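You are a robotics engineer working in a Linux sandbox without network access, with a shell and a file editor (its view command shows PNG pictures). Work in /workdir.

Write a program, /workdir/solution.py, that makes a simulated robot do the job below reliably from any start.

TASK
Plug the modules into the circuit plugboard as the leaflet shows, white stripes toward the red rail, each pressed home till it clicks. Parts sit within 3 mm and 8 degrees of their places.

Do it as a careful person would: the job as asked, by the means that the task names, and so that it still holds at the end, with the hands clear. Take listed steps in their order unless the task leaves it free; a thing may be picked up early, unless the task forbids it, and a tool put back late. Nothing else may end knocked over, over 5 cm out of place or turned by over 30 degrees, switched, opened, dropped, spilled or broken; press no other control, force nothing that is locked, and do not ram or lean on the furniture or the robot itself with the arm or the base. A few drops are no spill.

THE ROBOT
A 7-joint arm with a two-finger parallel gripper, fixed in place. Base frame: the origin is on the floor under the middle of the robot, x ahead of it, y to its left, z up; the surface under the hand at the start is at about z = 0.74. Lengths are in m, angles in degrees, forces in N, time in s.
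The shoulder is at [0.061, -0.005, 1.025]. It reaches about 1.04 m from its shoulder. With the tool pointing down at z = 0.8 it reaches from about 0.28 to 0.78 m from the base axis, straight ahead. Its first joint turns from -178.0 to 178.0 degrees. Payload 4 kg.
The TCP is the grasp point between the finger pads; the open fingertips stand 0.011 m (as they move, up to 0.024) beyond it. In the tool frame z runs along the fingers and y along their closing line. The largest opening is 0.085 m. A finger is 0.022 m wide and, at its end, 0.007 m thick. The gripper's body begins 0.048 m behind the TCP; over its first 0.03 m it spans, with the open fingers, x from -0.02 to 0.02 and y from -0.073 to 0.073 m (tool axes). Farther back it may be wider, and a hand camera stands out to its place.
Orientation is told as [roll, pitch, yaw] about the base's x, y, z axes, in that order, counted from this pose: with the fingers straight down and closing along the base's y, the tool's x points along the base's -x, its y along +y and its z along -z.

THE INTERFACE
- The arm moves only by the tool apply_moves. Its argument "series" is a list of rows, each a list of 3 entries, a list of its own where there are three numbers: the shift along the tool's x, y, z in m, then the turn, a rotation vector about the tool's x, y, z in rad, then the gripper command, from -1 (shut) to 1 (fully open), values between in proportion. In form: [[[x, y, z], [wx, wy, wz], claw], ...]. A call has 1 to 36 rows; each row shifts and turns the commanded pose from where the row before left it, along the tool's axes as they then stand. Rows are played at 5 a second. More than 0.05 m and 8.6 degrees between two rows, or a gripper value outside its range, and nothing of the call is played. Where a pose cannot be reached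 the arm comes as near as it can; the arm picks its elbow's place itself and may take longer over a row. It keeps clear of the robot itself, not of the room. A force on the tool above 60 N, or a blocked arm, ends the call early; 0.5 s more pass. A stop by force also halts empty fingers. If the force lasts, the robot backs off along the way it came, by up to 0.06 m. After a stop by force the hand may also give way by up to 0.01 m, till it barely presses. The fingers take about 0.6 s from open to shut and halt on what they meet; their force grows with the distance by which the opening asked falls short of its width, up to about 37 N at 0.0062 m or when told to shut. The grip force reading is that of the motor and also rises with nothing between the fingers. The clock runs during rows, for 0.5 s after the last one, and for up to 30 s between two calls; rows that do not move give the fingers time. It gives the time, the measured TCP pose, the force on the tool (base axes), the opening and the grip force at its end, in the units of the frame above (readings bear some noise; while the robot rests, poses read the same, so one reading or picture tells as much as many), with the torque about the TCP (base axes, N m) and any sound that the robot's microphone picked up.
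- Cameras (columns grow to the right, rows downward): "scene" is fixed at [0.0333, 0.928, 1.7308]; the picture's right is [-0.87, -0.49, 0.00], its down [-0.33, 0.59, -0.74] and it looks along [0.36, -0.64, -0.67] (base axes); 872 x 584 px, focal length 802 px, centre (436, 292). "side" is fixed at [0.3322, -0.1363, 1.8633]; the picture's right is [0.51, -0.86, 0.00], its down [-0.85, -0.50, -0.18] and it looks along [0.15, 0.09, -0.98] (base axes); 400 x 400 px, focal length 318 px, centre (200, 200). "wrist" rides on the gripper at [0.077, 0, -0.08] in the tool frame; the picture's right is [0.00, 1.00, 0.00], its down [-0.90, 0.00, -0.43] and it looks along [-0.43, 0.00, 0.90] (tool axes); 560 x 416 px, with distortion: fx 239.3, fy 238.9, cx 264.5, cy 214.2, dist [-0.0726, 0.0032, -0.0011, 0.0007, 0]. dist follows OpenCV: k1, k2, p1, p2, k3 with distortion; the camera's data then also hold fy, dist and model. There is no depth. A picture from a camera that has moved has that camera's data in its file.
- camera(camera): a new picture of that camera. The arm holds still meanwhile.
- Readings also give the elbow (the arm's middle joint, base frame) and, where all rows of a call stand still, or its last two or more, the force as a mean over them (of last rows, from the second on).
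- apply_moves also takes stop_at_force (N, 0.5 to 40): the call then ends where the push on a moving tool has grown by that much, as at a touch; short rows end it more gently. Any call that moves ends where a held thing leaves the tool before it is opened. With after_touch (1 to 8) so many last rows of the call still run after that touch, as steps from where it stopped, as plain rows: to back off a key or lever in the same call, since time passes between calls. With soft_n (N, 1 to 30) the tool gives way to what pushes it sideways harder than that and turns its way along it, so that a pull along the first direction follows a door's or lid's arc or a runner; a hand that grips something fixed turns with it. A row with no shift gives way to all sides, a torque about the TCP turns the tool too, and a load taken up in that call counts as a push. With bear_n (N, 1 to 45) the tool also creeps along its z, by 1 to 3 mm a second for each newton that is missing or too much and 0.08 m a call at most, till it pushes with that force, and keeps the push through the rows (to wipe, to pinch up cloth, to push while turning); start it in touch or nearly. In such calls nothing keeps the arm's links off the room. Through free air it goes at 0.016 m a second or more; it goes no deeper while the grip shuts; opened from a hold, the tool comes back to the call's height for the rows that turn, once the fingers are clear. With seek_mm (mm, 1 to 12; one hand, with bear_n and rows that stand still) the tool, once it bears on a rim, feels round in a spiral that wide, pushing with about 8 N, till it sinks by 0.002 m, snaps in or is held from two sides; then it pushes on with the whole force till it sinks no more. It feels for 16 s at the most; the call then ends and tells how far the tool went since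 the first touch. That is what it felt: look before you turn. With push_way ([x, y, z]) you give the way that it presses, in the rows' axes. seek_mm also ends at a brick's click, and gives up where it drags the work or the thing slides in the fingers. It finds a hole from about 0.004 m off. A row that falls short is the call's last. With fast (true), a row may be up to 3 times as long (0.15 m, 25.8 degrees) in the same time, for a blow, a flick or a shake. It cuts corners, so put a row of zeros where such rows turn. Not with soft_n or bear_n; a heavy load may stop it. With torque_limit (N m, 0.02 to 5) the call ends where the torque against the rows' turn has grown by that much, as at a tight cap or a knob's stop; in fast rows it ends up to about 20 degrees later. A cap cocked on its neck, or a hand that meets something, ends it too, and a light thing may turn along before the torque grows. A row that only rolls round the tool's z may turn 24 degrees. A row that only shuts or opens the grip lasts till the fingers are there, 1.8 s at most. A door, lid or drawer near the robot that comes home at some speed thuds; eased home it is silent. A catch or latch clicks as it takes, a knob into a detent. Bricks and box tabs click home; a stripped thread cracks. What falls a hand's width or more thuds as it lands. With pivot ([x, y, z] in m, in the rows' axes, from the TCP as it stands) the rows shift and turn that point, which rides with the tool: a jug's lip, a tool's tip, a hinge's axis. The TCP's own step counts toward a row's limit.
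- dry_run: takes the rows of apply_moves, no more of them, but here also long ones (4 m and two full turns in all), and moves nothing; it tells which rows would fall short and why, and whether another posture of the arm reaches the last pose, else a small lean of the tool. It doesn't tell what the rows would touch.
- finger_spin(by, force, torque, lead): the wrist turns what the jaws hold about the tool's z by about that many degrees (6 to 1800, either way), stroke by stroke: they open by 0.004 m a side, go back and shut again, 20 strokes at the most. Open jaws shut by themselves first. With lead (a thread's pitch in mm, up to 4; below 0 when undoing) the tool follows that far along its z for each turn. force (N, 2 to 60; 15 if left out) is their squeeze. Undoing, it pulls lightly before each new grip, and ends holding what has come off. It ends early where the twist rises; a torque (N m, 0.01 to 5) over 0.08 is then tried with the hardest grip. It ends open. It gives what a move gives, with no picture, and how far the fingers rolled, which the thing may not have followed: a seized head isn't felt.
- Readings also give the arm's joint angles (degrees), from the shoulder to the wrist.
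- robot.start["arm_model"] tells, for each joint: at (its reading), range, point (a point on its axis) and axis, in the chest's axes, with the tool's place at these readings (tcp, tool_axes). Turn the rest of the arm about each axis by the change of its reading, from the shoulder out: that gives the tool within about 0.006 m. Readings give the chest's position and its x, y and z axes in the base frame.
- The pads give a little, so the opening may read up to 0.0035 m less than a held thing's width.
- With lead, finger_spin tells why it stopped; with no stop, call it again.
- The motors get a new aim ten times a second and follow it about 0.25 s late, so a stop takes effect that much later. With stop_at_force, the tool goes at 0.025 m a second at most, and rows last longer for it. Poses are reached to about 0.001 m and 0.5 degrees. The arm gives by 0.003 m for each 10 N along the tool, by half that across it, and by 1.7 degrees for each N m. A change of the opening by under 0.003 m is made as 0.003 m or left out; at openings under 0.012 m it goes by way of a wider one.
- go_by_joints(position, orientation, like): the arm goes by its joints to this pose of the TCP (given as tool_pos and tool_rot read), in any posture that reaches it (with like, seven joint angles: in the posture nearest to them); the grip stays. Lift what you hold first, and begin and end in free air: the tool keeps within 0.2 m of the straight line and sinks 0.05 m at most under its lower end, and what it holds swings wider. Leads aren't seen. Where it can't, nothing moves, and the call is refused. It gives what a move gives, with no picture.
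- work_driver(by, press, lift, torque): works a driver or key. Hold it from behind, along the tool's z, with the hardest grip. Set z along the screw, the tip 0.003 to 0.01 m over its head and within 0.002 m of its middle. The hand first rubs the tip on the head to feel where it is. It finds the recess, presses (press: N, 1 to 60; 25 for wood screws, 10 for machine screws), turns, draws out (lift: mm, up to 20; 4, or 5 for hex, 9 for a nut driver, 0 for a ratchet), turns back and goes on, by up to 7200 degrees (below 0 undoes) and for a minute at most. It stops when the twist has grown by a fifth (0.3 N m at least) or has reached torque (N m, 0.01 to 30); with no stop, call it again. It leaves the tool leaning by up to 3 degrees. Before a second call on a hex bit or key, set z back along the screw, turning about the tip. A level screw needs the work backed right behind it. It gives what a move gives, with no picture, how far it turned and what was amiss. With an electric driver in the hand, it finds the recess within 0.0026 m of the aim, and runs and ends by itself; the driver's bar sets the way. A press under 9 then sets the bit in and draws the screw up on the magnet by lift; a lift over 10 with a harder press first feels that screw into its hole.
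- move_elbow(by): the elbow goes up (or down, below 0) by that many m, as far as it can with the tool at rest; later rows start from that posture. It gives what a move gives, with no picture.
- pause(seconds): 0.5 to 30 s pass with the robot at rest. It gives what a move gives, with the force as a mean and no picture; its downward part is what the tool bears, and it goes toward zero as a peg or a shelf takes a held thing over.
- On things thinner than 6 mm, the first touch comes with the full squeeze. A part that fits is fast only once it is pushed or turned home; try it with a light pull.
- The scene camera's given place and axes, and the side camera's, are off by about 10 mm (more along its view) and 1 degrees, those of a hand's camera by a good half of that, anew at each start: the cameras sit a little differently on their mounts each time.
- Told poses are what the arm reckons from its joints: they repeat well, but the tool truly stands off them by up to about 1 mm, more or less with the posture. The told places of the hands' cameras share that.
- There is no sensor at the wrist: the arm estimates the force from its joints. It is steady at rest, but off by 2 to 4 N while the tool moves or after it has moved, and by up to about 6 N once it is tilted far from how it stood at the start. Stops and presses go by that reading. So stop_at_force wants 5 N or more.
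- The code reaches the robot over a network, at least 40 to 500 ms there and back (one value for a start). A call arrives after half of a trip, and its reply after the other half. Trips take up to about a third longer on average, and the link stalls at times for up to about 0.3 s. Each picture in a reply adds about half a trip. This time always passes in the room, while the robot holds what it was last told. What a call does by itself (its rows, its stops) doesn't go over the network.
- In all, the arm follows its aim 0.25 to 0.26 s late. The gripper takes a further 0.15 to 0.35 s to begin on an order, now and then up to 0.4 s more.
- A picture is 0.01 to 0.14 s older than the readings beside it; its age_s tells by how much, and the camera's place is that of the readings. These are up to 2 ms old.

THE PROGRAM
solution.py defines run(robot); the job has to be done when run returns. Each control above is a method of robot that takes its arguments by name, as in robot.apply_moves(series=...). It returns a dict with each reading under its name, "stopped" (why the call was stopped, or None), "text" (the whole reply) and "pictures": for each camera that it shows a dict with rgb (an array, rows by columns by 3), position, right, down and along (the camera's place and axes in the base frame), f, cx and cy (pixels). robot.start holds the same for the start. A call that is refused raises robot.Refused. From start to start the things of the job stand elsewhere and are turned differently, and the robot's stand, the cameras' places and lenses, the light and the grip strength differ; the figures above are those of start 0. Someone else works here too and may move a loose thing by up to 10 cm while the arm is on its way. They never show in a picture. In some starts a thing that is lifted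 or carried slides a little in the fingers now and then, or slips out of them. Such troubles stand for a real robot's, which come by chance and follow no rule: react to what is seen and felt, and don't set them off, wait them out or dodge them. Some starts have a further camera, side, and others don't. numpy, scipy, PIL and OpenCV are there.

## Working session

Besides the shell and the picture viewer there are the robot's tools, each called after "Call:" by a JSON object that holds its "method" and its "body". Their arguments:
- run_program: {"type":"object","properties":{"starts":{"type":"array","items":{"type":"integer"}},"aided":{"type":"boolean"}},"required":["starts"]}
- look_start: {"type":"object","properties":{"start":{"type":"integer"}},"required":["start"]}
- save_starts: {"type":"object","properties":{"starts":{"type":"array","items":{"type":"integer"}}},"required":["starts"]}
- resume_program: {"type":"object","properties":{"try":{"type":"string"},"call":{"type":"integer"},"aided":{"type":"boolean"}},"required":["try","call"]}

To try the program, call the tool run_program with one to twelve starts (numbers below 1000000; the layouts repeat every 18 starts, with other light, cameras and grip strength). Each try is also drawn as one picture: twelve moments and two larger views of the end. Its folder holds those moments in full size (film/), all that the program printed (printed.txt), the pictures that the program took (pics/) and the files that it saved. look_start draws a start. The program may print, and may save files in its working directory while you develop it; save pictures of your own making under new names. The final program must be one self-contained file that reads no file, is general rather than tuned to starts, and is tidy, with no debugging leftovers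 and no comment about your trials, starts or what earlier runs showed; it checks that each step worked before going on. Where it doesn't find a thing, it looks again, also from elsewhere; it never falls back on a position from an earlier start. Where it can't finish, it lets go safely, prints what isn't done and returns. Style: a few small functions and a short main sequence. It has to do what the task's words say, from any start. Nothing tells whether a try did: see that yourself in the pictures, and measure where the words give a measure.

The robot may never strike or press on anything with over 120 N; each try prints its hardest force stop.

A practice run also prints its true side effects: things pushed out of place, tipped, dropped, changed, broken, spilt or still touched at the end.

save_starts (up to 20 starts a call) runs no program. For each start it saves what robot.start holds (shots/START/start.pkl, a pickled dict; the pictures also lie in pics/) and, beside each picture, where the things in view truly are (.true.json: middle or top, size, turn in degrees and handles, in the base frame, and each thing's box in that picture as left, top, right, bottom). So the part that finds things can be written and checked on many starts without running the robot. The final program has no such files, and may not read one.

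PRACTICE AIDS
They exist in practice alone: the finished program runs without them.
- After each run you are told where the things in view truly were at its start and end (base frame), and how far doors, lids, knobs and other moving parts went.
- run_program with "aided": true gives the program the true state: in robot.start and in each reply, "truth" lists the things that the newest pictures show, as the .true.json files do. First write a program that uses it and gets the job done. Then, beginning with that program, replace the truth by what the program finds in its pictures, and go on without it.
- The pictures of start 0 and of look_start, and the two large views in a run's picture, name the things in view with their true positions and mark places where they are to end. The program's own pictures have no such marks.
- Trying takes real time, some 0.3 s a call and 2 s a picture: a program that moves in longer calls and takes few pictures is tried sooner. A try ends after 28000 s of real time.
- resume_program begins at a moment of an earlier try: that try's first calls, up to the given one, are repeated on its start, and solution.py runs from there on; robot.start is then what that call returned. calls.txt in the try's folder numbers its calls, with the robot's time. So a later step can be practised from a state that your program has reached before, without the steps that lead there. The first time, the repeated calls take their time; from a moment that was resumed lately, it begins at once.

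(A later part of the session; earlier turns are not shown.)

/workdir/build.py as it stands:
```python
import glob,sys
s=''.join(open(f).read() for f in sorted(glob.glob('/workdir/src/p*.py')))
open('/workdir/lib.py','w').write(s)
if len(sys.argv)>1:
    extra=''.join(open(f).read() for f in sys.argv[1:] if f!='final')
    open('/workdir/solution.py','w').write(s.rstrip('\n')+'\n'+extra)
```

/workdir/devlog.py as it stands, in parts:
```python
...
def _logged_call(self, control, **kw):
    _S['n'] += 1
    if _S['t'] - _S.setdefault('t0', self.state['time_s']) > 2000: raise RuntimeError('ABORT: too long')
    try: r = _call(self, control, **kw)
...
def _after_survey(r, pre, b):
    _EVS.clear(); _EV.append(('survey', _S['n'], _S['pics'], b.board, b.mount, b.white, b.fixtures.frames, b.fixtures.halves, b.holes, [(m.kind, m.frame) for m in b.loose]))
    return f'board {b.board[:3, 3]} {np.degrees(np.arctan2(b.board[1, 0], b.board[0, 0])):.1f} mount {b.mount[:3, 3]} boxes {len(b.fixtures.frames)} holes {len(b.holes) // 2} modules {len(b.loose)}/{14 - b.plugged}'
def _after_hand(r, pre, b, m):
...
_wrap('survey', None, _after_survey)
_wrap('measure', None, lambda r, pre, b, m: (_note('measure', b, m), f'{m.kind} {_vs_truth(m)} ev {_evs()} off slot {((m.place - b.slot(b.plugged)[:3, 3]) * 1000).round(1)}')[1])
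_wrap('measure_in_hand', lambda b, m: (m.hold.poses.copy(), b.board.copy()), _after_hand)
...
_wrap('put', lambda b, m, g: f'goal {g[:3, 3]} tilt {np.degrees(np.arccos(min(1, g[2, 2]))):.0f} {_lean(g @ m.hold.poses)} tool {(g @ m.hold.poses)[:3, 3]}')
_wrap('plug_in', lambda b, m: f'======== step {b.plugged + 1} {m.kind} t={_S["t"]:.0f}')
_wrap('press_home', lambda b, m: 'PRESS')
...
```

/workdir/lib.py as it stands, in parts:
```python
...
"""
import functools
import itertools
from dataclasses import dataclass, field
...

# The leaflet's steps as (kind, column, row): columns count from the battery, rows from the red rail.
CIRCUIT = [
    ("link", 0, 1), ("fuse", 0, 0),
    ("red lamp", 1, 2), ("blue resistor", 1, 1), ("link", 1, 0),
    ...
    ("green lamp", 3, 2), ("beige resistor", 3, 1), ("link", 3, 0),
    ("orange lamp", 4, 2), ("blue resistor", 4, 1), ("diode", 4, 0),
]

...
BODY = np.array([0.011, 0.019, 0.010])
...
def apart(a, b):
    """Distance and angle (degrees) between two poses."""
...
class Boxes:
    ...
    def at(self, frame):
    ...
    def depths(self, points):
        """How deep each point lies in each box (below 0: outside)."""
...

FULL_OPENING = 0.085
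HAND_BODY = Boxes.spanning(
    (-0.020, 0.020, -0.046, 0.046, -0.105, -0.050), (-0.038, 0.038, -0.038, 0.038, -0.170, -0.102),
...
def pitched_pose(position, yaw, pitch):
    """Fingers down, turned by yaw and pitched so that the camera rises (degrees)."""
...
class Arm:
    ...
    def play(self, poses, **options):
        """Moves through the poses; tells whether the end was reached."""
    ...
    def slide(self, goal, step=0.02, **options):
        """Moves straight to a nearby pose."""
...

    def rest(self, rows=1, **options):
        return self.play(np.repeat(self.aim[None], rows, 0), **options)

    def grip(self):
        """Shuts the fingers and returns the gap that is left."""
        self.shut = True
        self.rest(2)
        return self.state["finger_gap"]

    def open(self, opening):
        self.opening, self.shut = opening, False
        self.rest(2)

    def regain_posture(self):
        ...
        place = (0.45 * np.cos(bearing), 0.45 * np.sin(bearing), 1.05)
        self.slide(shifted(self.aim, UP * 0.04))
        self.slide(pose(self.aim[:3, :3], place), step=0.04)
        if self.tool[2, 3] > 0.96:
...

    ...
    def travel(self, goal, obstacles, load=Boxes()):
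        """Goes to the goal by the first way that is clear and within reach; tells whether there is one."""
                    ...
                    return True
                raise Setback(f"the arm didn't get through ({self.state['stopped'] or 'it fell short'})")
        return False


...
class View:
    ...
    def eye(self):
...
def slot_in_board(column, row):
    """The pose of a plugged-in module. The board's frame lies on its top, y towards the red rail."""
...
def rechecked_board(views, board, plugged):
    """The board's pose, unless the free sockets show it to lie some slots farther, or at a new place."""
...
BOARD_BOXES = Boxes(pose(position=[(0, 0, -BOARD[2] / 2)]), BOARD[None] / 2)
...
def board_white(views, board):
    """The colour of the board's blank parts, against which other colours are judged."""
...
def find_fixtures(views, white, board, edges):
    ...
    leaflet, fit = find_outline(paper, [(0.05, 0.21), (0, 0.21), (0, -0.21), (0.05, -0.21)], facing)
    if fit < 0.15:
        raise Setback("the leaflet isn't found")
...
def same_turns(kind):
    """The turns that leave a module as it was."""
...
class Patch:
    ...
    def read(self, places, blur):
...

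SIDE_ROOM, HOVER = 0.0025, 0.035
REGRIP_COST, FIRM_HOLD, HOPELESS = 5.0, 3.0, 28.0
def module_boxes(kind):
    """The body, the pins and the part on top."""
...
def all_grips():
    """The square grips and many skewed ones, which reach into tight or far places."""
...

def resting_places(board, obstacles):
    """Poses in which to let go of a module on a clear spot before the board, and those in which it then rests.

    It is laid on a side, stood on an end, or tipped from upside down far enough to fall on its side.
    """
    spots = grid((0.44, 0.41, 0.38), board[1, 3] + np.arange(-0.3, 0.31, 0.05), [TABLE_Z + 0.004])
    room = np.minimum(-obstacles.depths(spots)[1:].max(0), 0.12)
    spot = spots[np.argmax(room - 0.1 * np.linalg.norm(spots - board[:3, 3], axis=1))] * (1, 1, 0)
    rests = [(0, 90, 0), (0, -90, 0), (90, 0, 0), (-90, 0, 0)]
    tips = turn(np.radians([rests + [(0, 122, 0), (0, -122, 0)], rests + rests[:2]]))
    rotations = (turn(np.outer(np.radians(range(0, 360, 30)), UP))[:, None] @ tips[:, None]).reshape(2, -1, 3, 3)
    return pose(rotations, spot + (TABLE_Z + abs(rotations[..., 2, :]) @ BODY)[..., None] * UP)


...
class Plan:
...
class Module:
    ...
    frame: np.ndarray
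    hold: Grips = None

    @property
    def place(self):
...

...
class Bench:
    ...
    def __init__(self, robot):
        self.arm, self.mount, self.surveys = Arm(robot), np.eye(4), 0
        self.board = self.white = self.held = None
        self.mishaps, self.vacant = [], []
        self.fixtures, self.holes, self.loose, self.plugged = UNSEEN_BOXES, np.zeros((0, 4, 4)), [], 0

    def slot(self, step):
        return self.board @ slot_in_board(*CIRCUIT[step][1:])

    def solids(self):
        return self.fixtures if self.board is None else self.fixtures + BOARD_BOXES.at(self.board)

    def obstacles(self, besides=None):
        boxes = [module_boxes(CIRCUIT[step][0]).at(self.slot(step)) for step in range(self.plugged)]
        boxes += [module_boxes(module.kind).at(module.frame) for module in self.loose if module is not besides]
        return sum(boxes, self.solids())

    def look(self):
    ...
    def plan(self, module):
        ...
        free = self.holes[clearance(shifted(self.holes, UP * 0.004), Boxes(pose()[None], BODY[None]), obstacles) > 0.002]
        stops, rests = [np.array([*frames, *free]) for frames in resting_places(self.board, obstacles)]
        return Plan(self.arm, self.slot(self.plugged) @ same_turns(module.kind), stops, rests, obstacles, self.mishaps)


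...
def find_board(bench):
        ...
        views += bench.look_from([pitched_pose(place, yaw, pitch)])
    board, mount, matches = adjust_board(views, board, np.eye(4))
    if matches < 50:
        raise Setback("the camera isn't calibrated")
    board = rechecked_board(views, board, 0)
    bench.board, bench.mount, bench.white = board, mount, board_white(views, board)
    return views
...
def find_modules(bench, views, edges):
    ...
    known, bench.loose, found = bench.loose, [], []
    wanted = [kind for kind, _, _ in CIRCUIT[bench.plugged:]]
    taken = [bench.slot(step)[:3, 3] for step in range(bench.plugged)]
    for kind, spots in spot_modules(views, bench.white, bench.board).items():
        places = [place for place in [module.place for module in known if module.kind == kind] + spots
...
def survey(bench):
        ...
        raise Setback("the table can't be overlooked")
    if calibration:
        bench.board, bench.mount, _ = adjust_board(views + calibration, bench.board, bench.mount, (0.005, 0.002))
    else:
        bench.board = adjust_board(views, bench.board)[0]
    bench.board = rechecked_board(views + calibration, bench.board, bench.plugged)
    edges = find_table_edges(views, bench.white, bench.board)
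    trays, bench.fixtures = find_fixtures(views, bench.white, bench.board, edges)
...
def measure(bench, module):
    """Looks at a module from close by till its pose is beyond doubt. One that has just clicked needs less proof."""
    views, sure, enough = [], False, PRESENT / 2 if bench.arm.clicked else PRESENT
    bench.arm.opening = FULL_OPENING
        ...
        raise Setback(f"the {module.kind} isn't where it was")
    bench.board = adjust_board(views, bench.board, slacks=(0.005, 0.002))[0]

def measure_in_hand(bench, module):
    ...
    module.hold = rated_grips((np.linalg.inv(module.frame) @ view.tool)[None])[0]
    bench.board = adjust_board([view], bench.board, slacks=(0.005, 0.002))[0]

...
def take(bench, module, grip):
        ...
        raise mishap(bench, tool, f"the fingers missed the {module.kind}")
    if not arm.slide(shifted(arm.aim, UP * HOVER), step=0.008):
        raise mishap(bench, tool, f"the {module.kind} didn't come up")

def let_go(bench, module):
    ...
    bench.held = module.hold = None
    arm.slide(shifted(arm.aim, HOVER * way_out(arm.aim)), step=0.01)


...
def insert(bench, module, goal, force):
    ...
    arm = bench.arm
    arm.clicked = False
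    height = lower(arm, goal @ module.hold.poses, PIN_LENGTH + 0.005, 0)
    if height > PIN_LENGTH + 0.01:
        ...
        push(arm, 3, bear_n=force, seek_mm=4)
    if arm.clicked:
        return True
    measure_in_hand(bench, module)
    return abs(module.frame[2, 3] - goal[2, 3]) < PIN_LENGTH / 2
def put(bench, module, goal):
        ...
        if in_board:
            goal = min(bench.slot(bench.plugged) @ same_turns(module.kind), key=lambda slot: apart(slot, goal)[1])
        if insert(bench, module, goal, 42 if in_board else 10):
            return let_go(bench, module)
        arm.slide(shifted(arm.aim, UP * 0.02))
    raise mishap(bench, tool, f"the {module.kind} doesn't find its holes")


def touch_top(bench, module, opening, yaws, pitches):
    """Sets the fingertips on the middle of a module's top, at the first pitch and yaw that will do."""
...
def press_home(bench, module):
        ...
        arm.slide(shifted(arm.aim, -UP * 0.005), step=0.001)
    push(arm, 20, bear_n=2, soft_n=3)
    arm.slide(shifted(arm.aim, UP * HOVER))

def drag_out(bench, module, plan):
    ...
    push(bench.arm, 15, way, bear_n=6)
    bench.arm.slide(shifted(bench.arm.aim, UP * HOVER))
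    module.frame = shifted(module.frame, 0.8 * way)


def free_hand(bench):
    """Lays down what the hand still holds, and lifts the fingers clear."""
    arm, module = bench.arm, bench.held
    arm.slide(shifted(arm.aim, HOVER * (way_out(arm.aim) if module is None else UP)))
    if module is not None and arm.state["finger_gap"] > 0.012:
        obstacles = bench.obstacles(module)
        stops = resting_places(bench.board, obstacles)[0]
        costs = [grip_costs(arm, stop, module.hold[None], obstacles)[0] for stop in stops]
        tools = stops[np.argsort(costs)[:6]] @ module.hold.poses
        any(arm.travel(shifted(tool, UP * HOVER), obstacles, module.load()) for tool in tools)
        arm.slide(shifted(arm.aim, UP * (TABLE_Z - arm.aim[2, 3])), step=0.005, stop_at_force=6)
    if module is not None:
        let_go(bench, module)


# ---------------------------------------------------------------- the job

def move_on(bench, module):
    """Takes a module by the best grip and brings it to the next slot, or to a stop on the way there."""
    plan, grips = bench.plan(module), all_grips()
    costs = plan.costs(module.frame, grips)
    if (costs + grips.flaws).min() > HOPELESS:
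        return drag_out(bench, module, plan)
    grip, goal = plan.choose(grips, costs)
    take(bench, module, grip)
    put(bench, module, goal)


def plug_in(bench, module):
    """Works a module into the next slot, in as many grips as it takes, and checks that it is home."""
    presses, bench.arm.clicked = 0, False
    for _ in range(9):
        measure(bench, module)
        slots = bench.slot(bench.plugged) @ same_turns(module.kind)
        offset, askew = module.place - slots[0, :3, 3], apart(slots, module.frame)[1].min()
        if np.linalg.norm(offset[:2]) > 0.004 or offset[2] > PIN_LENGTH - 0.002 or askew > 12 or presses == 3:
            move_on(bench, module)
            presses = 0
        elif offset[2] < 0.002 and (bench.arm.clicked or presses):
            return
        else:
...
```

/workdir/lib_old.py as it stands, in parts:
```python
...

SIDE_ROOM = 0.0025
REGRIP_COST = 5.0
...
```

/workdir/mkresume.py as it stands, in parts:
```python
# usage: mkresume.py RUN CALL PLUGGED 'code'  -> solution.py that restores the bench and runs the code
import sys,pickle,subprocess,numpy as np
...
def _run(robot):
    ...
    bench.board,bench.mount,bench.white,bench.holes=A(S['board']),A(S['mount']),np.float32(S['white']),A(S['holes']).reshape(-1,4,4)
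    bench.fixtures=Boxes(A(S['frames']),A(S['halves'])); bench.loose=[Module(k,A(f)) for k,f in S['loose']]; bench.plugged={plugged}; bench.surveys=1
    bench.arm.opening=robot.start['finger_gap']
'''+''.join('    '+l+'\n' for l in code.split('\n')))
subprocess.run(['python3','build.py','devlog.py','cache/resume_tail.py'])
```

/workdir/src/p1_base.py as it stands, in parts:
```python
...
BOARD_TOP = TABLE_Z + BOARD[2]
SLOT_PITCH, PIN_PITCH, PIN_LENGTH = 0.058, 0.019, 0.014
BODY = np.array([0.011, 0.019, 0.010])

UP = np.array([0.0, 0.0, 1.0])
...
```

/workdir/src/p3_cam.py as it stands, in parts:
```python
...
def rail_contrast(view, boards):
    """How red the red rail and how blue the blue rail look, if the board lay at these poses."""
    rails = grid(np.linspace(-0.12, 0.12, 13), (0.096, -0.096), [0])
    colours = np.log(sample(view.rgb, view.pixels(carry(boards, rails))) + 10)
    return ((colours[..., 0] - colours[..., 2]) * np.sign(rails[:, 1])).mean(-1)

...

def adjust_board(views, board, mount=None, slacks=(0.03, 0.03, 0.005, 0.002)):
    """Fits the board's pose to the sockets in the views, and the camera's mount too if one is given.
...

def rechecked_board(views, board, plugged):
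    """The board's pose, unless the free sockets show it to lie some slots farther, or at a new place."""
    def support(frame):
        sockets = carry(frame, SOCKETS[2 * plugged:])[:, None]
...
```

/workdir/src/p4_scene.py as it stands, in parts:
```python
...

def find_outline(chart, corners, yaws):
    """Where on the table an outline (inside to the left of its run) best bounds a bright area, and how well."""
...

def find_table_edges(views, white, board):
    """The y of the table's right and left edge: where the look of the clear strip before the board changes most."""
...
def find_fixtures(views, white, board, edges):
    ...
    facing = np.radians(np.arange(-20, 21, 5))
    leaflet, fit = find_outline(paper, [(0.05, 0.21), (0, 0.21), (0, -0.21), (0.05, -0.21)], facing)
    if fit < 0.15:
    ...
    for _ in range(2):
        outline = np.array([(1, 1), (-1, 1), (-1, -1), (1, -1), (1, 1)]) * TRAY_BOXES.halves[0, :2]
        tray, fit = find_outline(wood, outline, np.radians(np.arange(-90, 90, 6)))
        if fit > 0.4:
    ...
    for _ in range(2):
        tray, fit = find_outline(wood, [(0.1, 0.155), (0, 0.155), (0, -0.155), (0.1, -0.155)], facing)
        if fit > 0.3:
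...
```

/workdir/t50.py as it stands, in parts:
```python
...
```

View /workdir/v/a.png

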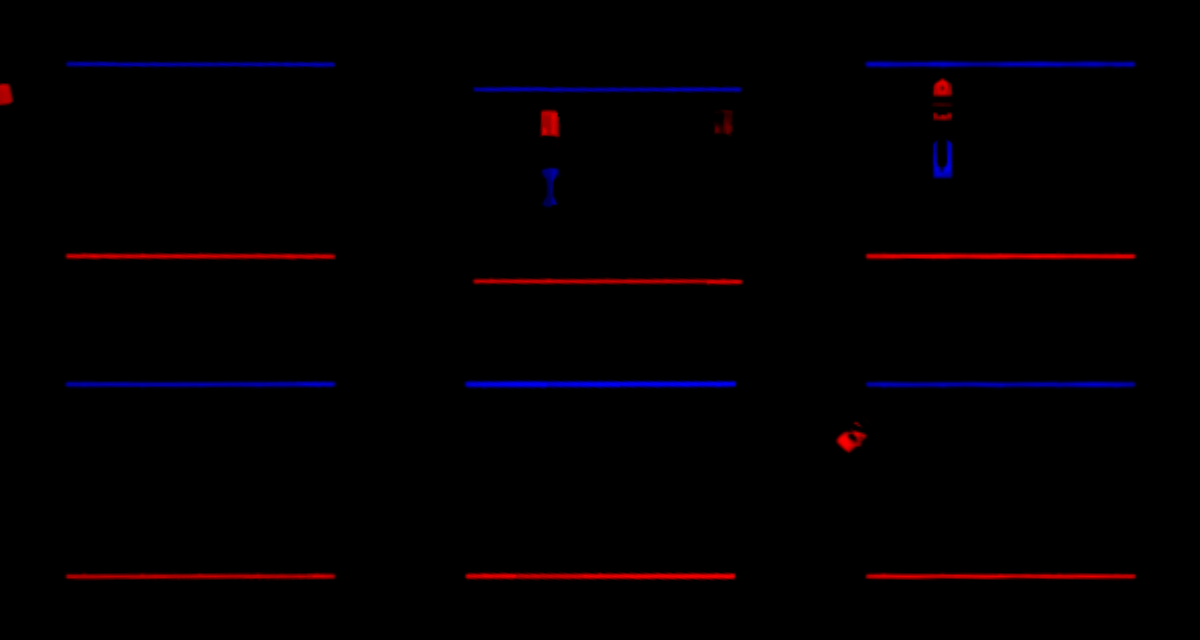

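```bash
cd /workdir && python3 - <<'E'
s=open('src/p4_scene.py').read()
old=s[s.index('def find_outline'):s.index('def find_table_edges')]
new='''def find_pattern(chart, pattern, yaws):
    """Where on the table a chart best shows a pattern, and how well. pattern(blur) gives its points and weights."""
    def match(blur):
        soft, (points, weights) = cv2.GaussianBlur(chart, (0, 0), blur / MAP_CELL), pattern(blur)
        return lambda frames: (sample(soft, map_pixels(carry(frames, points))) * weights).mean(-1)

    coarse, places = match(0.008), grid(MAP_X[::6], MAP_Y[::6], [TABLE_Z])
    starts = [places[coarse(pose(turn(UP * yaw), places)).argmax()] for yaw in yaws]
    frames = pose(turn(np.outer(yaws, UP)), starts)
    frames, _ = climb(coarse, frames, (0.006, 0.006, 0), (0, 0, 0.04), 6)
    frames, scores = climb(match(0.002), frames, (0.003, 0.003, 0), (0, 0, 0.015), 10)
    return frames[scores.argmax()], scores.max()


def outline(corners):
    """The pattern of a bright area's border, with the area to the left of its run."""
    corners = np.column_stack([corners, np.zeros(len(corners))])
    points = np.concatenate([np.linspace(a, b, 10)[1:-1] for a, b in zip(corners, corners[1:])])
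    inward = np.repeat(np.cross(UP, unit(np.diff(corners, axis=0))), 8, 0) * 1.5
    return lambda blur: (np.concatenate([points + inward * blur, points - inward * blur]), np.repeat((2, -2), len(points)))


def rails(blur):
    """The pattern of the red and the blue rail and of the blanks beyond their ends."""
    points = grid(np.linspace(-0.15, 0.15, round(0.3 / blur)), (RAIL_Y, -RAIL_Y), [0])
    return points, np.sign(points[:, 1]) * np.sign(RAIL_LENGTH / 2 - abs(points[:, 0]))


def board_by_rails(views, white, height):
    """The board's pose by its rails, which the modules don't cover, refined by the sockets that are free."""
    shades = [tones(view, white) for view in views]
    red = level_map(views, [ramp(shade[..., 0], 0.3, 0.9) for shade in shades], height)
    blue = level_map(views, [ramp(shade[..., 1] - shade[..., 0], 0.2, 0.8) for shade in shades], height)
    thin = [cv2.morphologyEx(chart, cv2.MORPH_TOPHAT, np.ones((7, 7), np.uint8)) for chart in (red, blue)]
    board, fit = find_pattern(thin[0] - thin[1], rails, np.radians(range(0, 360, 6)))
    if fit < 0.12:
        raise Setback("the board's rails aren't found")
    return adjust_board(views, shifted(board, UP * (height - TABLE_Z)))[0]


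'''
s=s.replace(old,new)
s=s.replace("leaflet, fit = find_outline(paper, [(0.05, 0.21), (0, 0.21), (0, -0.21), (0.05, -0.21)], facing)","leaflet, fit = find_pattern(paper, outline([(0.05, 0.21), (0, 0.21), (0, -0.21), (0.05, -0.21)]), facing)")
s=s.replace('''        outline = np.array([(1, 1), (-1, 1), (-1, -1), (1, -1), (1, 1)]) * TRAY_BOXES.halves[0, :2]
        tray, fit = find_outline(wood, outline, np.radians(np.arange(-90, 90, 6)))''','''        corners = np.array([(1, 1), (-1, 1), (-1, -1), (1, -1), (1, 1)]) * TRAY_BOXES.halves[0, :2]
        tray, fit = find_pattern(wood, outline(corners), np.radians(range(-90, 90, 6)))''')
s=s.replace("tray, fit = find_outline(wood, [(0.1, 0.155), (0, 0.155), (0, -0.155), (0.1, -0.155)], facing)","tray, fit = find_pattern(wood, outline([(0.1, 0.155), (0, 0.155), (0, -0.155), (0.1, -0.155)]), facing)")
open('src/p4_scene.py','w').write(s)

s=open('src/p3_cam.py').read()
s=s[:s.index('\n\ndef rechecked_board')]
s=s.replace("def adjust_board(views, board, mount=None, slacks=(0.03, 0.03, 0.005, 0.002)):","def adjust_board(views, board, mount=None, slacks=(0.005, 0.002)):")
s=s.replace("rails = grid(np.linspace(-0.12, 0.12, 13), (0.096, -0.096), [0])\n    colours = np.log(sample(view.rgb, view.pixels(carry(boards, rails))) + 10)\n    return ((colours[..., 0] - colours[..., 2]) * np.sign(rails[:, 1])).mean(-1)",
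"points = grid(np.linspace(-0.12, 0.12, 13), (RAIL_Y, -RAIL_Y), [0])\n    colours = np.log(sample(view.rgb, view.pixels(carry(boards, points))) + 10)\n    return ((colours[..., 0] - colours[..., 2]) * np.sign(points[:, 1])).mean(-1)")
open('src/p3_cam.py','w').write(s)
s=open('src/p1_base.py').read()
s=s.replace("SLOT_PITCH, PIN_PITCH, PIN_LENGTH = 0.058, 0.019, 0.014\n","SLOT_PITCH, PIN_PITCH, PIN_LENGTH = 0.058, 0.019, 0.014\nRAIL_Y, RAIL_LENGTH = 0.096, 0.27\n")
open('src/p1_base.py','w').write(s)
E
python3 build.py; tail -c 200 src/p3_cam.py; cat > t53.py <<'E'
from replay import *
import sys,time,multiprocessing as mp
fp=L.find_pattern; F=[]
def g(*a):
    r=fp(*a); F.append(r); return r
L.find_pattern=g
def job(name):
    cv2.setNumThreads(1)
    try: R=Run(name)
    except Exception: return []
    out=[]
    for si,e in enumerate(R.surveys):
        for tag,ks in ([('cal',range(1,e[2]-9))] if si==0 else [])+[('sur',range(e[2]-9,e[2]+1))]:
            if min(ks,default=0)<1: continue
            T=[t for k in ks for t in R.pics[k][6] if t['name']=='circuit plugboard']
            if not T: continue
            views=[R.view(k) for k in ks]; t0=time.process_time()
            try: B=L.board_by_rails(views,e[5],e[3][2,3])
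            except L.Setback: B=F[-1][0]
            yaw=lambda B:(np.degrees(np.arctan2(B[1,0],B[0,0]))-T[-1]['yaw']+180)%360-180
            out.append((name,si,tag,F[-1][1],*((F[-1][0][:2,3]-T[-1]['centre'][:2])*1e3),yaw(F[-1][0]),*((B[:2,3]-T[-1]['centre'][:2])*1e3),yaw(B),np.linalg.norm(B[:2,3]-F[-1][0][:2,3])*1e3,time.process_time()-t0))
    return out
if __name__=='__main__':
    names=[d.split('/')[1] for d in sorted(glob.glob('runs/01[3458]*')+glob.glob('runs/021*'))]
    with mp.Pool(3) as p: rows=sum(p.map(job,names),[])
    A=np.array([r[3:] for r in rows]); np.set_printoptions(suppress=True,precision=2,linewidth=200)
    print(len(rows)); print(np.percentile(A,[0,5,50,95,100],axis=0))
    for r,a in zip(rows,A):
        if a[0]<0.22 or abs(a[1:7]).max()>1.6: print(r[:3],a)
E
nproc; time OMP_NUM_THREADS=1 python3 t53.py
```

```text
ets(view, moved, slack) for view in views]
        change = least_squares(errors, change, loss="soft_l1", f_scale=0.4, x_scale=0.01).x
    return *apply(change), sum(len(dots) for _, dots in matches)
2multiprocessing.pool.RemoteTraceback: 
"""
Traceback (most recent call last):
  File "/workdir/t53.py", line 17, in job
    views=[R.view(k) for k in ks]; t0=time.process_time()
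           ~~~~~~^^^
  File "/workdir/replay.py", line 12, in view
    e=s.pics[k]; p=dict(e[3]); p['rgb']=np.array(Image.open(s.files[k-1]).convert('RGB'))
                                                            ~~~~~~~^^^^^
IndexError: list index out of range
"""

The above exception was the direct cause of the following exception:

Traceback (most recent call last):
  File "/workdir/t53.py", line 25, in <module>
    with mp.Pool(3) as p: rows=sum(p.map(job,names),[])
                                   ~~~~~^^^^^^^^^^^
IndexError: list index out of range

real	2m29.701s
user	4m14.598s
sys	0m19.447s
```

```bash
cd /workdir && sed -i 's/    out=\[\]$/    out=[]\n    if len(R.files)<len(R.pics) or not R.pics: return out/' t53.py && sed -i 's/mp.Pool(3)/mp.Pool(2)/' t53.py && time OMP_NUM_THREADS=1 python3 t53.py
```

```text
121
[[ 0.34 -1.21 -1.28 -0.45 -1.05 -1.43 -0.45  0.    1.57]
 [ 0.41 -0.94 -0.94 -0.33 -0.7  -0.7  -0.36  0.09  1.63]
 [ 0.54  0.03 -0.21  0.    0.14 -0.07 -0.02  0.32  2.12]
 [ 0.62  1.14  0.63  0.41  1.2   0.59  0.37  0.96  2.26]
 [ 0.66  1.3   0.91  0.96  1.45  0.74  0.51  1.36  2.32]]
real	2m19.989s
user	3m59.972s
sys	0m14.563s
```

```bash
cd /workdir && python3 - <<'E'
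def edit(path, *pairs):
    s=open(path).read()
    for a,b in pairs:
        assert s.count(a)==1,(path,a,s.count(a))
        s=s.replace(a,b)
    open(path,'w').write(s)

edit('src/p4_scene.py',("if fit < 0.12:","if fit < 0.15:"))
edit('src/p2_arm.py',
('''    def rest(self, rows=1, **options):
        return self.play(np.repeat(self.aim[None], rows, 0), **options)
''','''    def rise(self, way=UP):
        """Backs off from the work, with a second move if the first falls short; tells whether it got clear."""
        goal = shifted(self.aim, HOVER * way)
        return self.slide(goal, step=0.008) or self.slide(goal, step=0.008)

    def rest(self):
        self.play(np.repeat(self.aim[None], 2, 0))
'''),
("        self.shut = True\n        self.rest(2)","        self.shut = True\n        self.rest()"),
("self.opening, self.shut = opening, False\n        self.rest(2)","self.opening, self.shut = opening, False\n        self.rest()"),
("FULL_OPENING = 0.085\n","FULL_OPENING, HOVER = 0.085, 0.035\n"),
("        self.slide(shifted(self.aim, UP * 0.04))\n","        self.rise()\n"),
('''raise Setback(f"the arm didn't get through ({self.state['stopped'] or 'it fell short'})")''',
 '''raise Setback("the move ended early: " + (self.state["stopped"] or "it fell short").split(";")[0])'''),
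)
edit('src/p6_plan.py',
("SIDE_ROOM, HOVER = 0.0025, 0.035","SIDE_ROOM = 0.0025"),
('''def resting_places(board, obstacles):
    """Poses in which to let go of a module on a clear spot before the board, and those in which it then rests.

    It is laid on a side, stood on an end, or tipped from upside down far enough to fall on its side.
    """
    spots = grid((0.44, 0.41, 0.38), board[1, 3] + np.arange(-0.3, 0.31, 0.05), [TABLE_Z + 0.004])
    room = np.minimum(-obstacles.depths(spots)[1:].max(0), 0.12)
    spot = spots[np.argmax(room - 0.1 * np.linalg.norm(spots - board[:3, 3], axis=1))] * (1, 1, 0)
''','''def clear_spot(board, obstacles):
    """A roomy point on the table, before the board."""
    spots = grid((0.44, 0.41, 0.38), board[1, 3] + np.arange(-0.3, 0.31, 0.05), [TABLE_Z])
    room = np.minimum(-obstacles.depths(spots + UP * 0.004)[1:].max(0), 0.12)
    return spots[np.argmax(room - 0.1 * np.linalg.norm(spots - board[:3, 3], axis=1))]


def resting_places(spot):
    """Poses in which to let go of a module at a spot on the table, and those in which it then rests.

    It is laid on a side, stood on an end, or tipped from upside down far enough to fall on its side.
    """
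'''),
("spot + (TABLE_Z + abs(rotations[..., 2, :]) @ BODY)[..., None] * UP)","spot + (abs(rotations[..., 2, :]) @ BODY)[..., None] * UP)"),
)
edit('src/p7_look.py',
("    hold: Grips = None\n","    hold: Grips = None\n    has_clicked: bool = False\n"),
('''        self.board = self.white = self.held = None
        self.mishaps, self.vacant = [], []
        self.fixtures, self.holes, self.loose, self.plugged = UNSEEN_BOXES, np.zeros((0, 4, 4)), [], 0

    def slot(self, step):
        return self.board @ slot_in_board(*CIRCUIT[step][1:])
''','''        self.board = self.white = self.held = None
        self.fixtures, self.holes, self.loose = UNSEEN_BOXES, np.zeros((0, 4, 4)), []
        self.todo, self.mishaps, self.vacant = list(CIRCUIT), [], []

    def slot(self, step):
        return self.board @ slot_in_board(step.column, step.row)

    def next_slots(self):
        """The poses in which the module of the next step is rightly plugged in."""
        return self.slot(self.todo[0]) @ same_turns(self.todo[0].kind)

    def plugged(self):
        return [Module(step.kind, self.slot(step), has_clicked=True) for step in CIRCUIT if step not in self.todo]
'''),
('''        boxes = [module_boxes(CIRCUIT[step][0]).at(self.slot(step)) for step in range(self.plugged)]
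        boxes += [module_boxes(module.kind).at(module.frame) for module in self.loose if module is not besides]
        return sum(boxes, self.solids())
''','''        modules = [module for module in self.plugged() + self.loose if module is not besides]
        return sum([module_boxes(module.kind).at(module.frame) for module in modules], self.solids())
'''),
('''        stops, rests = [np.array([*frames, *free]) for frames in resting_places(self.board, obstacles)]
        return Plan(self.arm, self.slot(self.plugged) @ same_turns(module.kind), stops, rests, obstacles, self.mishaps)
''','''        stops, rests = [np.array([*frames, *free]) for frames in resting_places(clear_spot(self.board, obstacles))]
        return Plan(self.arm, self.next_slots(), stops, rests, obstacles, self.mishaps)
'''),
("adjust_board(views, board, np.eye(4))","adjust_board(views, board, np.eye(4), (0.03, 0.03, 0.005, 0.002))"),
("    board = rechecked_board(views, board, 0)\n","    board = board_by_rails(views, board_white(views, board), board[2, 3])\n"),
('''    wanted = [kind for kind, _, _ in CIRCUIT[bench.plugged:]]
    taken = [bench.slot(step)[:3, 3] for step in range(bench.plugged)]
''','''    wanted, taken = [step.kind for step in bench.todo], [module.place for module in bench.plugged()]
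'''),
('''    if calibration:
        bench.board, bench.mount, _ = adjust_board(views + calibration, bench.board, bench.mount, (0.005, 0.002))
    else:
        bench.board = adjust_board(views, bench.board)[0]
    bench.board = rechecked_board(views + calibration, bench.board, bench.plugged)
''','''    bench.board = board_by_rails(views, bench.white, bench.board[2, 3])
    if calibration:
        bench.board, bench.mount, _ = adjust_board(views + calibration, bench.board, bench.mount)
'''),
('''One that has just clicked needs less proof."""
    views, sure, enough = [], False, PRESENT / 2 if bench.arm.clicked else PRESENT''','''One that has clicked needs less proof."""
    views, sure, enough = [], False, PRESENT / 2 if module.has_clicked else PRESENT'''),
("    bench.board = adjust_board(views, bench.board, slacks=(0.005, 0.002))[0]","    bench.board = adjust_board(views, bench.board)[0]"),
("adjust_board([view], bench.board, slacks=(0.005, 0.002))[0]","adjust_board([view], bench.board)[0]"),
)
edit('src/p1_base.py',
("import functools\n","import collections\nimport functools\n"),
('''# The leaflet's steps as (kind, column, row): columns count from the battery, rows from the red rail.
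CIRCUIT = [
''','''# The leaflet's steps. Columns count from the battery, rows from the red rail.
Step = collections.namedtuple("Step", "kind column row")
CIRCUIT = [Step(*step) for step in (
'''),
('''("diode", 4, 0),
]''','''("diode", 4, 0),
)]'''))

s=open('src/p8_act.py').read()
s=s[:s.index('def free_hand')]+'''def free_hand(bench):
    """Lifts the fingers clear, and lays down on the table what they still hold."""
    arm, module = bench.arm, bench.held
    arm.rise(way_out(arm.aim) if module is None else UP)
    if module is not None and arm.state["finger_gap"] > 0.012:
        obstacles = bench.obstacles(module)
        tools = pitched_pose(clear_spot(bench.board, obstacles) + UP * 0.1, np.array([180, 135, 225, 90, 270]), 0)
        any(arm.travel(tool, obstacles, module.load()) for tool in tools)
        arm.slide(shifted(arm.aim, UP * (TABLE_Z - arm.aim[2, 3])), step=0.005, stop_at_force=6)
    if module is not None:
        let_go(bench, module)


# ---------------------------------------------------------------- the job

def move_on(bench, module):
    """Takes a module by the best grip and brings it to the next slot, or to a stop on the way there."""
    plan, grips = bench.plan(module), all_grips()
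    costs = plan.costs(module.frame, grips)
    if (costs + grips.flaws).min() > HOPELESS:
        return drag_out(bench, module, plan)
    grip, goal = plan.choose(grips, costs)
    take(bench, module, grip)
    put(bench, module, goal)


def plug_in(bench, module):
    """Works a module into the next slot, in as many grips as it takes, till it is seen to sit home."""
    presses = 0
    for _ in range(9):
        measure(bench, module)
        slots = bench.next_slots()
        offset, askew = module.place - slots[0, :3, 3], apart(slots, module.frame)[1].min()
        aside, proud, bench.arm.clicked = np.linalg.norm(offset[:2]), offset[2], False
        if aside > 0.008 or proud > PIN_LENGTH - 0.002 or askew > 12 or presses == 3:
            move_on(bench, module)
            presses, module.has_clicked = 0, bench.arm.clicked
        elif (module.has_clicked and proud < 0.0012 and askew < 4) or (presses and proud < 0.002):
            if aside > 0.0015:
                bench.board = shifted(bench.board, offset * (1, 1, 0))
            return
        else:
            press_home(bench, module)
            presses, module.has_clicked = presses + 1, module.has_clicked or bench.arm.clicked
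    raise Setback(f"the {module.kind} doesn't get home")


def next_module(bench, attempt):
    """A module for the next step: one on the board, else the most upright; on later attempts, another."""
    kind, board = bench.todo[0].kind, BOARD_BOXES.at(bench.board)
    modules = sorted([module for module in bench.loose if module.kind == kind], key=lambda module: -module.frame[2, 2])
    if not modules:
        raise Setback(f"no {kind} is to be seen")
    aboard = [module for module in modules if board.depths(module.place[None] - UP * 0.03).max() > 0]
    return aboard[0] if aboard else modules[attempt // 2 % len(modules)]


def do_next_step(bench):
    """Does the first step that is left, looking round anew after each setback; tells whether it is done."""
    bench.mishaps = []
    for attempt in range(8):
        try:
            if attempt:
                free_hand(bench)
            if attempt or not bench.loose:
                survey(bench)
            module = next_module(bench, attempt)
            plug_in(bench, module)
        except Setback as setback:
            print(f"Step {CIRCUIT.index(bench.todo[0]) + 1}: {setback}.")
        else:
            bench.loose.remove(module)
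            del bench.todo[0]
            return True
    return False


def check_step(bench, step):
    """Looks whether a step's module still sits home, and sees to it if not; tells whether it does."""
    bench.todo, bench.loose = [step], [Module(step.kind, bench.slot(step), has_clicked=True)]
    return do_next_step(bench)


def withdraw(bench):
    """Frees the hand and parks it high above the table."""
    try:
        free_hand(bench)
        bench.arm.opening = FULL_OPENING
        bench.arm.travel(pitched_pose((0.45, bench.arm.aim[1, 3] / 2, 1.0), 180, 0), bench.obstacles())
    except Setback as setback:
        print(f"The hand isn't parked: {setback}.")


def run(robot):
    bench = Bench(robot)
    done = all(do_next_step(bench) for _ in CIRCUIT) and all(check_step(bench, step) for step in CIRCUIT[::-1])
    withdraw(bench)
    if done:
        print("All modules are plugged in and sit home.")
    for step in bench.todo:
        print(f"Not done: the {step.kind} in column {step.column + 1}, row {step.row + 1}.")
'''
open('src/p8_act.py','w').write(s)
edit('src/p8_act.py',
("    if not arm.slide(shifted(arm.aim, UP * HOVER), step=0.008):\n","    if not arm.rise():\n"),
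('''    arm.slide(shifted(arm.aim, HOVER * way_out(arm.aim)), step=0.01)
''','''    if not arm.rise(way_out(arm.aim)):
        raise Setback("the fingers don't get clear")
'''),
('''    if arm.clicked:
        return True
''','''        if arm.state["ft_force"][2] > 15:
            push(arm, 20, bear_n=8, soft_n=3)
    if arm.clicked:
        return True
'''),
("min(bench.slot(bench.plugged) @ same_turns(module.kind), key=","min(bench.next_slots(), key="),
("        arm.slide(shifted(arm.aim, UP * 0.02))\n    raise","        arm.rise()\n    raise"),
("    arm.clicked = False\n    touch_top","    touch_top"),
("    push(arm, 20, bear_n=2, soft_n=3)\n    arm.slide(shifted(arm.aim, UP * HOVER))","    push(arm, 20, bear_n=2, soft_n=3)\n    arm.rise()"),
("    bench.arm.slide(shifted(bench.arm.aim, UP * HOVER))\n","    bench.arm.rise()\n"),
)
edit('devlog.py',
("modules {len(b.loose)}/{14 - b.plugged}","modules {len(b.loose)}/{len(b.todo)}"),
("b.slot(b.plugged)[:3, 3]","b.slot(b.todo[0])[:3, 3]"),
("step {b.plugged + 1}","step {CIRCUIT.index(b.todo[0]) + 1}"),
("> 2000: raise","> 2600: raise"))
edit('mkresume.py',("bench.plugged={plugged}","bench.todo=CIRCUIT[{plugged}:]"))
E
python3 build.py && grep -n "plugged\b" lib.py; python3 -m pyflakes lib.py 2>/dev/null; sed -n '/^def insert/,/^def put/p' src/p8_act.py
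```

```text
424:    """The pose of a plugged-in module. The board's frame lies on its top, y towards the red rail."""
1179:        """The poses in which the module of the next step is rightly plugged in."""
1182:    def plugged(self):
1189:        modules = [module for module in self.plugged() + self.loose if module is not besides]
1271:    """Takes stock of the modules that aren't plugged in yet; searches longest for the kind that is needed next."""
1273:    wanted, taken = [step.kind for step in bench.todo], [module.place for module in bench.plugged()]
1596:        print("All modules are plugged in and sit home.")
def insert(bench, module, goal, force):
    """Feels the pins of the held module into a pair of holes and pushes; tells whether they went in."""
    arm = bench.arm
    arm.clicked = False
    height = lower(arm, goal @ module.hold.poses, PIN_LENGTH + 0.005, 0)
    if height > PIN_LENGTH + 0.01:
        raise Setback(f"something is in the way of the {module.kind}")
    if not arm.clicked and (force > 20 or height > 0.003):
        push(arm, 3, bear_n=force, seek_mm=4)
        if arm.state["ft_force"][2] > 15:
            push(arm, 20, bear_n=8, soft_n=3)
    if arm.clicked:
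        return True
    measure_in_hand(bench, module)
    return abs(module.frame[2, 3] - goal[2, 3]) < PIN_LENGTH / 2


def put(bench, module, goal):
```

```bash
cd /workdir && python3 - <<'E'
import glob,re,numpy as np
F=[]
for d in sorted(glob.glob('runs/01[3458]*')+glob.glob('runs/021*')):
    L=open(d+'/log.txt').read().split('\n')
    for i,l in enumerate(L):
        if l.startswith('take calls'):
            m=re.search(r'F \[(.*?)\]',L[i-1])
            if m: F.append((float(m[1].split(',')[2]),d,L[i-1][:20]))
F.sort(); print(len(F),F[:10],F[-3:])
E
```

```text
Traceback (most recent call last):
  File "<stdin>", line 4, in <module>
FileNotFoundError: [Errno 2] No such file or directory: 'runs/014_start2/log.txt'
```

```bash
cd /workdir && python3 - <<'E'
import glob,re,numpy as np
F=[]
for d in sorted(glob.glob('runs/01[3458]*/log.txt')+glob.glob('runs/021*/log.txt')):
    L=open(d).read().split('\n')
    for i,l in enumerate(L):
        if l.startswith('take calls'):
            m=re.search(r'F \[(.*?)\]',L[i-1])
            if m: F.append((float(m[1].split(',')[2]),d[5:-8],L[i-1][4:14]))
F.sort(); print(len(F),F[:10],F[-3:])
E
```

```text
731 [(-16.3, '021_start56', '828 t1470 '), (-14.7, '021_start56', '807 t1427 '), (-14.2, '021_start50', '301 t518 5'), (-13.7, '021_start56', '902 t1586 '), (-4.5, '018_start36', '219 t331 5'), (-4.2, '015_start19', '581 t902 5'), (-4.0, '015_start19', '359 t574 5'), (-3.8, '018_start36', '344 t521 5'), (-3.7, '015_start26', '318 t511 5'), (-3.7, '018_start46', '555 t1010 ')] [(2.3, '021_start64', '460 t709 5'), (2.5, '015_start27', '279 t426 5'), (2.5, '018_start48', '703 t1224 ')]
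```

```bash
cd /workdir && awk '/======== step 7 /{f=1} /======== step 8 /{f=0} f{print}' runs/021_start50/log.txt | cut -c1-240; python3 t50.py 021_start50 "beige resistor" "(0.6,0.0)" | head -20
```

```text
plug_in call 223 ======== step 7 beige resistor t=372
measure calls 223-229 pics 57-58 cpu 0.6 beige resistor [ 0.3927 -0.3733  0.7506] yaw 46 tilt 91 ERR [-1.3 -0.7 -0.3] -20 1 ev [92, 98] off slot [-208.6 -365.8  -29.2]
take call 229 w0.038 flaw 0.5 L1 at [ 0.3925 -0.3735  0.7689]
    233 t389 8 {'stop_at_force': 8} [ 0.3928 -0.3736  0.7691] F [-1.8, -0.3, 0.5] gap 0.052 0.1   
    234 t390 2 {} [ 0.3929 -0.3736  0.7696] F [-1.9, -0.5, 0.9] gap 0.0379 48.6   
    235 t392 5 {} [ 0.393  -0.3738  0.8047] F [-1.0, 0.2, -0.4] gap 0.0379 48.7   
take calls 229-235 pics 59-59 cpu 0.0 ev [91]
put call 235 goal [0.38   0.0925 0.751 ] tilt 90 L0 tool [0.38   0.0925 0.7693]
    237 t399 33 {} [0.3799 0.0927 0.8045] F [-0.4, -0.7, -0.1] gap 0.0379 48.7   
    238 t401 6 {'stop_at_force': 12} [0.3799 0.0924 0.7772] F [-0.3, -0.1, -0.1] gap 0.0379 48.6   
    239 t403 5 {'stop_at_force': 6} [0.3798 0.092  0.7696] F [-1.4, 0.2, 0.6] gap 0.0379 49.1 stopped in row 5: the force on the tool changed by as much as was asked; the commanded pose now lies on the ro  
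    240 t405 2 {} [0.3798 0.0921 0.7696] F [-1.2, 0.2, 0.4] gap 0.0528 0.0   
measure calls 241-247 pics 60-61 cpu 0.6 beige resistor [0.3792 0.092  0.7509] yaw 148 tilt 90 ERR [-0.3 -0.4 -0.1] 88 0 ev [97, 90] off slot [-222.2   99.5  -28.9]
take call 247 w0.038 flaw 1.3 L30 at [0.3859 0.104  0.7687]
    251 t420 7 {'stop_at_force': 8} [0.3855 0.1044 0.769 ] F [-0.6, 0.5, -0.2] gap 0.0524 0.0   
    252 t422 2 {} [0.3856 0.1043 0.7692] F [-0.6, -0.1, -0.8] gap 0.0379 48.8   
    253 t423 5 {} [0.3858 0.1041 0.8042] F [-1.0, -0.9, -3.3] gap 0.0379 48.9   
take calls 247-253 pics 62-62 cpu 0.0 ev [81]
put call 253 goal [0.6648 0.2743 0.771 ] tilt 0 L60 tool [0.6648 0.2565 0.7847]
    255 t428 20 {} [0.6656 0.2566 0.8205] F [-2.3, -0.9, 3.1] gap 0.0379 48.9   
measure_in_hand calls 255-256 pics 63-63 cpu 0.1 slid [0.  0.  1.1] 0.2 board moved [0. 0. 0.] [0.6656 0.2753 0.8062] yaw -90 tilt 0 ERR [-0.5  0.3 -1.8] 0 0
    257 t430 4 {'stop_at_force': 12} [0.6645 0.2563 0.8038] F [-2.4, -1.3, 3.2] gap 0.0379 48.5   
    258 t432 10 {'stop_at_force': 6} [0.6649 0.2558 0.7862] F [-1.1, -1.6, 3.2] gap 0.0379 48.7   
measure_in_hand calls 258-259 pics 64-64 cpu 0.1 slid [-0.3 -0.  -0.2] 0.5 board moved [0. 0. 0.] [0.6649 0.2742 0.7717] yaw -90 tilt 0 ERR [-0.2  0.2 -1.3] 0 0
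    260 t434 2 {} [0.6648 0.2558 0.7863] F [-1.2, -1.7, 3.4] gap 0.0528 0.0   
measure calls 261-267 pics 65-66 cpu 0.7 beige resistor [0.6648 0.274  0.7704] yaw -90 tilt 0 ERR [-0.2 -1.  -0.6] -0 0 ev [96, 99] off slot [ 63.4 281.5  -9.4]
take call 267 w0.022 flaw 0.4 L0 at [0.6648 0.274  0.79  ]
    271 t448 8 {'stop_at_force': 8} [0.665  0.2742 0.7902] F [-0.1, 0.2, 0.9] gap 0.0355 0.1   
    272 t449 2 {} [0.6649 0.2742 0.7901] F [-0.2, 0.1, 0.9] gap 0.0221 49.0   
    273 t451 5 {} [0.6647 0.2744 0.8254] F [-0.6, -1.1, -1.8] gap 0.0221 48.8   
take calls 267-273 pics 67-67 cpu 0.0 ev [49]
put call 273 goal [ 0.6014 -0.0075  0.7799] tilt 0 L0 tool [ 0.6014 -0.0075  0.7995]
    275 t455 16 {} [ 0.6007 -0.0074  0.8342] F [-1.7, -1.2, -0.8] gap 0.0221 48.3   
measure_in_hand calls 275-276 pics 68-68 cpu 0.1 slid [-0.2  0.   0.4] 0.2 board moved [0.3 0.  0. ] [ 0.6006 -0.0076  0.8142] yaw -10 tilt 0 ERR [-0.4 -0.6 -0.8] -0 0
    277 t457 4 {'stop_at_force': 12} [ 0.6015 -0.0071  0.8186] F [0.3, -0.2, 0.4] gap 0.0221 48.9   
    278 t459 10 {'stop_at_force': 6} [ 0.6018 -0.0075  0.81  ] F [-0.6, -1.1, 2.0] gap 0.0221 49.0 stopped in row 8: the force on the tool changed by as much as was asked; the commanded pose now lies on the ro  
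    279 t476 3 {'bear_n': 42, 'seek_mm': 4} [ 0.5974 -0.0129  0.8086] F [5.0, 7.5, 6.3] gap 0.0221 48.7   [-0.0043, -0.0055, -0.0011]
measure_in_hand calls 279-280 pics 69-69 cpu 0.1 slid [-0.7 -0.   0.4] 0.3 board moved [0. 0. 0.] [ 0.5976 -0.0134  0.7883] yaw -10 tilt 1 ERR [-0.3 -1.3 -1.7] 0 -1
    281 t477 2 {} [ 0.5931 -0.0195  0.8227] F [-0.7, -0.6, -1.1] gap 0.0221 48.8   
    283 t478 2 {} [ 0.6018 -0.006   0.8356] F [-0.7, -1.0, -0.6] gap 0.0221 48.8   
measure_in_hand calls 283-284 pics 70-70 cpu 0.1 slid [-0. -0. -0.] 0.4 board moved [0. 0. 0.] [ 0.6016 -0.0068  0.8153] yaw -10 tilt 0 ERR [-0.4 -1.7 -1.7] 0 0
    285 t480 4 {'stop_at_force': 12} [ 0.602  -0.0067  0.8195] F [-0.7, 0.8, -0.2] gap 0.0221 49.2   
    286 t482 10 {'stop_at_force': 6} [ 0.6025 -0.0067  0.8131] F [-1.7, -0.3, 0.4] gap 0.0221 48.9 stopped in row 7: the force on the tool changed by as much as was asked; the commanded pose now lies on the ro  
    287 t496 3 {'bear_n': 42, 'seek_mm': 4} [ 0.5981 -0.0113  0.7987] F [-0.8, 0.8, 0.0] gap 0.0221 48.8 stopped in row 3: it sank and bears again, or is held from two sides; the commanded pose is now the measured o snap [-0.0043, -0.0049, 
    288 t498 2 {} [ 0.599  -0.0113  0.7977] F [-1.6, -0.1, -0.1] gap 0.0355 0.1   
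measure calls 289-295 pics 71-72 cpu 0.7 beige resistor [ 0.5978 -0.0117  0.7798] yaw -10 tilt 0 ERR [-0.2 -0.7 -0.2] -0 0 ev [93, 91] off slot [-3.8 -4.2 -0.1]
take call 295 w0.022 flaw 0.4 L0 at [ 0.5978 -0.0117  0.7994]
    299 t514 7 {'stop_at_force': 8} [ 0.5981 -0.0113  0.7991] F [-0.3, 0.0, -0.6] gap 0.036 0.0   
    300 t515 2 {} [ 0.5982 -0.0113  0.7994] F [0.1, -0.1, -0.3] gap 0.0221 49.1   
    301 t518 5 {} [ 0.598  -0.0119  0.8336] F [-0.9, -0.4, -14.2] gap 0.0221 49.3   
take calls 295-301 pics 73-73 cpu 0.1 ev [66]
put call 301 goal [ 0.6017 -0.0075  0.7799] tilt 0 L0 tool [ 0.6017 -0.0075  0.7995]
    303 t519 2 {} [ 0.6015 -0.0074  0.8344] F [-0.7, -1.0, -13.9] gap 0.0221 48.7   
measure_in_hand calls 303-304 pics 74-74 cpu 0.1 slid [-0.3 -0.   1. ] 1.4 board moved [0. 0. 0.] [ 0.6015 -0.0072  0.8138] yaw -10 tilt 1 ERR [ 0.5  0.9 -1.2] -0 1
    305 t520 3 {'stop_at_force': 12} [ 0.6016 -0.0069  0.8197] F [-2.0, -0.2, -13.7] gap 0.0221 48.7   
    306 t523 10 {'stop_at_force': 6} [ 0.6019 -0.0074  0.801 ] F [-1.3, -0.3, -13.6] gap 0.0221 48.8   
    307 t540 3 {'bear_n': 42, 'seek_mm': 4} [ 0.601  -0.0062  0.802 ] F [-5.2, 0.7, -6.8] gap 0.0221 49.0   [-0.0008, 0.0011, 0.0016]
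measure_in_hand calls 307-308 pics 75-75 cpu 0.1 slid [-0.3 -0.   0.3] 0.1 board moved [-2.1  0.3  0. ] [ 0.6008 -0.0061  0.7811] yaw -11 tilt 1 ERR [-0.3  0.9 -1.9] 0 -0
    309 t544 2 {} [ 0.6008 -0.006   0.801 ] F [-0.5, 0.3, -0.4] gap 0.0355 0.1   
measure calls 310-316 pics 76-77 cpu 0.8 beige resistor [ 0.6004 -0.0067  0.7826] yaw 169 tilt 0 ERR [ 0.4  0.3 -0.4] -1 -1 ev [103, 113] off slot [0.8 0.5 2.8]
press_home call 316 PRESS
    319 t554 7 {'stop_at_force': 6} [ 0.6014 -0.0072  0.8167] F [-1.0, -0.3, 0.9] gap 0.0124 0.1 stopped in row 7: the force on the tool changed by as much as was asked; the commanded pose now lies on the ro  
    320 t559 20 {'bear_n': 45, 'soft_n': 3} [ 0.6025 -0.0077  0.8134] F [-1.4, 0.0, 46.3] gap 0.0132 3.3   
    322 t565 20 {'bear_n': 2, 'soft_n': 3} [ 0.5982 -0.008   0.8151] F [0.0, -0.5, 1.2] gap 0.0127 1.0   
    323 t566 2 {} [ 0.5973 -0.0074  0.8505] F [-0.4, 0.8, -0.7] gap 0.0124 0.1   
measure calls 323-329 pics 78-79 cpu 0.7 beige resistor [ 0.5996 -0.0073  0.7798] yaw 170 tilt 0 ERR [-0.4 -0.3 -0.2] 0 0 ev [96, 101] off slot [ 0.1  0.3 -0.1]
3 1 None ([0.606, -0.006, 0.755], -10.0, 0)
68 20 None ([0.605, -0.005, 0.755], -10.0, 0)
94 26 None ([0.605, -0.006, 0.755], -10.0, 0)
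142 38 None ([0.603, -0.007, 0.755], -10.0, 0)
208 53 None ([0.602, -0.007, 0.755], -10.0, 0)
276 68 ([0.601, -0.007, 0.81], -10.0, 0) ([0.602, -0.007, 0.755], -10.0, 0)
280 69 ([0.598, -0.012, 0.785], -10.0, 2) ([0.598, -0.011, 0.755], -10.0, 0)
284 70 ([0.602, -0.005, 0.812], -10.0, 0) ([0.598, -0.012, 0.755], -10.0, 0)
292 71 ([0.598, -0.011, 0.775], -10.0, 0) ([0.598, -0.011, 0.755], -10.0, 0)
304 74 ([0.601, -0.008, 0.81], -10.0, 0) ([0.602, -0.008, 0.789], -10.0, 2)
308 75 ([0.601, -0.007, 0.778], -11.0, 1) ([0.6, -0.007, 0.755], -10.0, 0)
313 76 ([0.6, -0.007, 0.778], -10.0, 1) ([0.6, -0.007, 0.755], -10.0, 0)
326 78 ([0.6, -0.007, 0.775], -10.0, 0) ([0.6, -0.007, 0.755], -10.0, 0)
526 126 ([0.598, -0.008, 0.775], -10.0, 0) ([0.598, -0.008, 0.755], -10.0, 0)
569 135 ([0.597, -0.009, 0.775], -10.0, 0) ([0.597, -0.009, 0.755], -10.0, 0)
```

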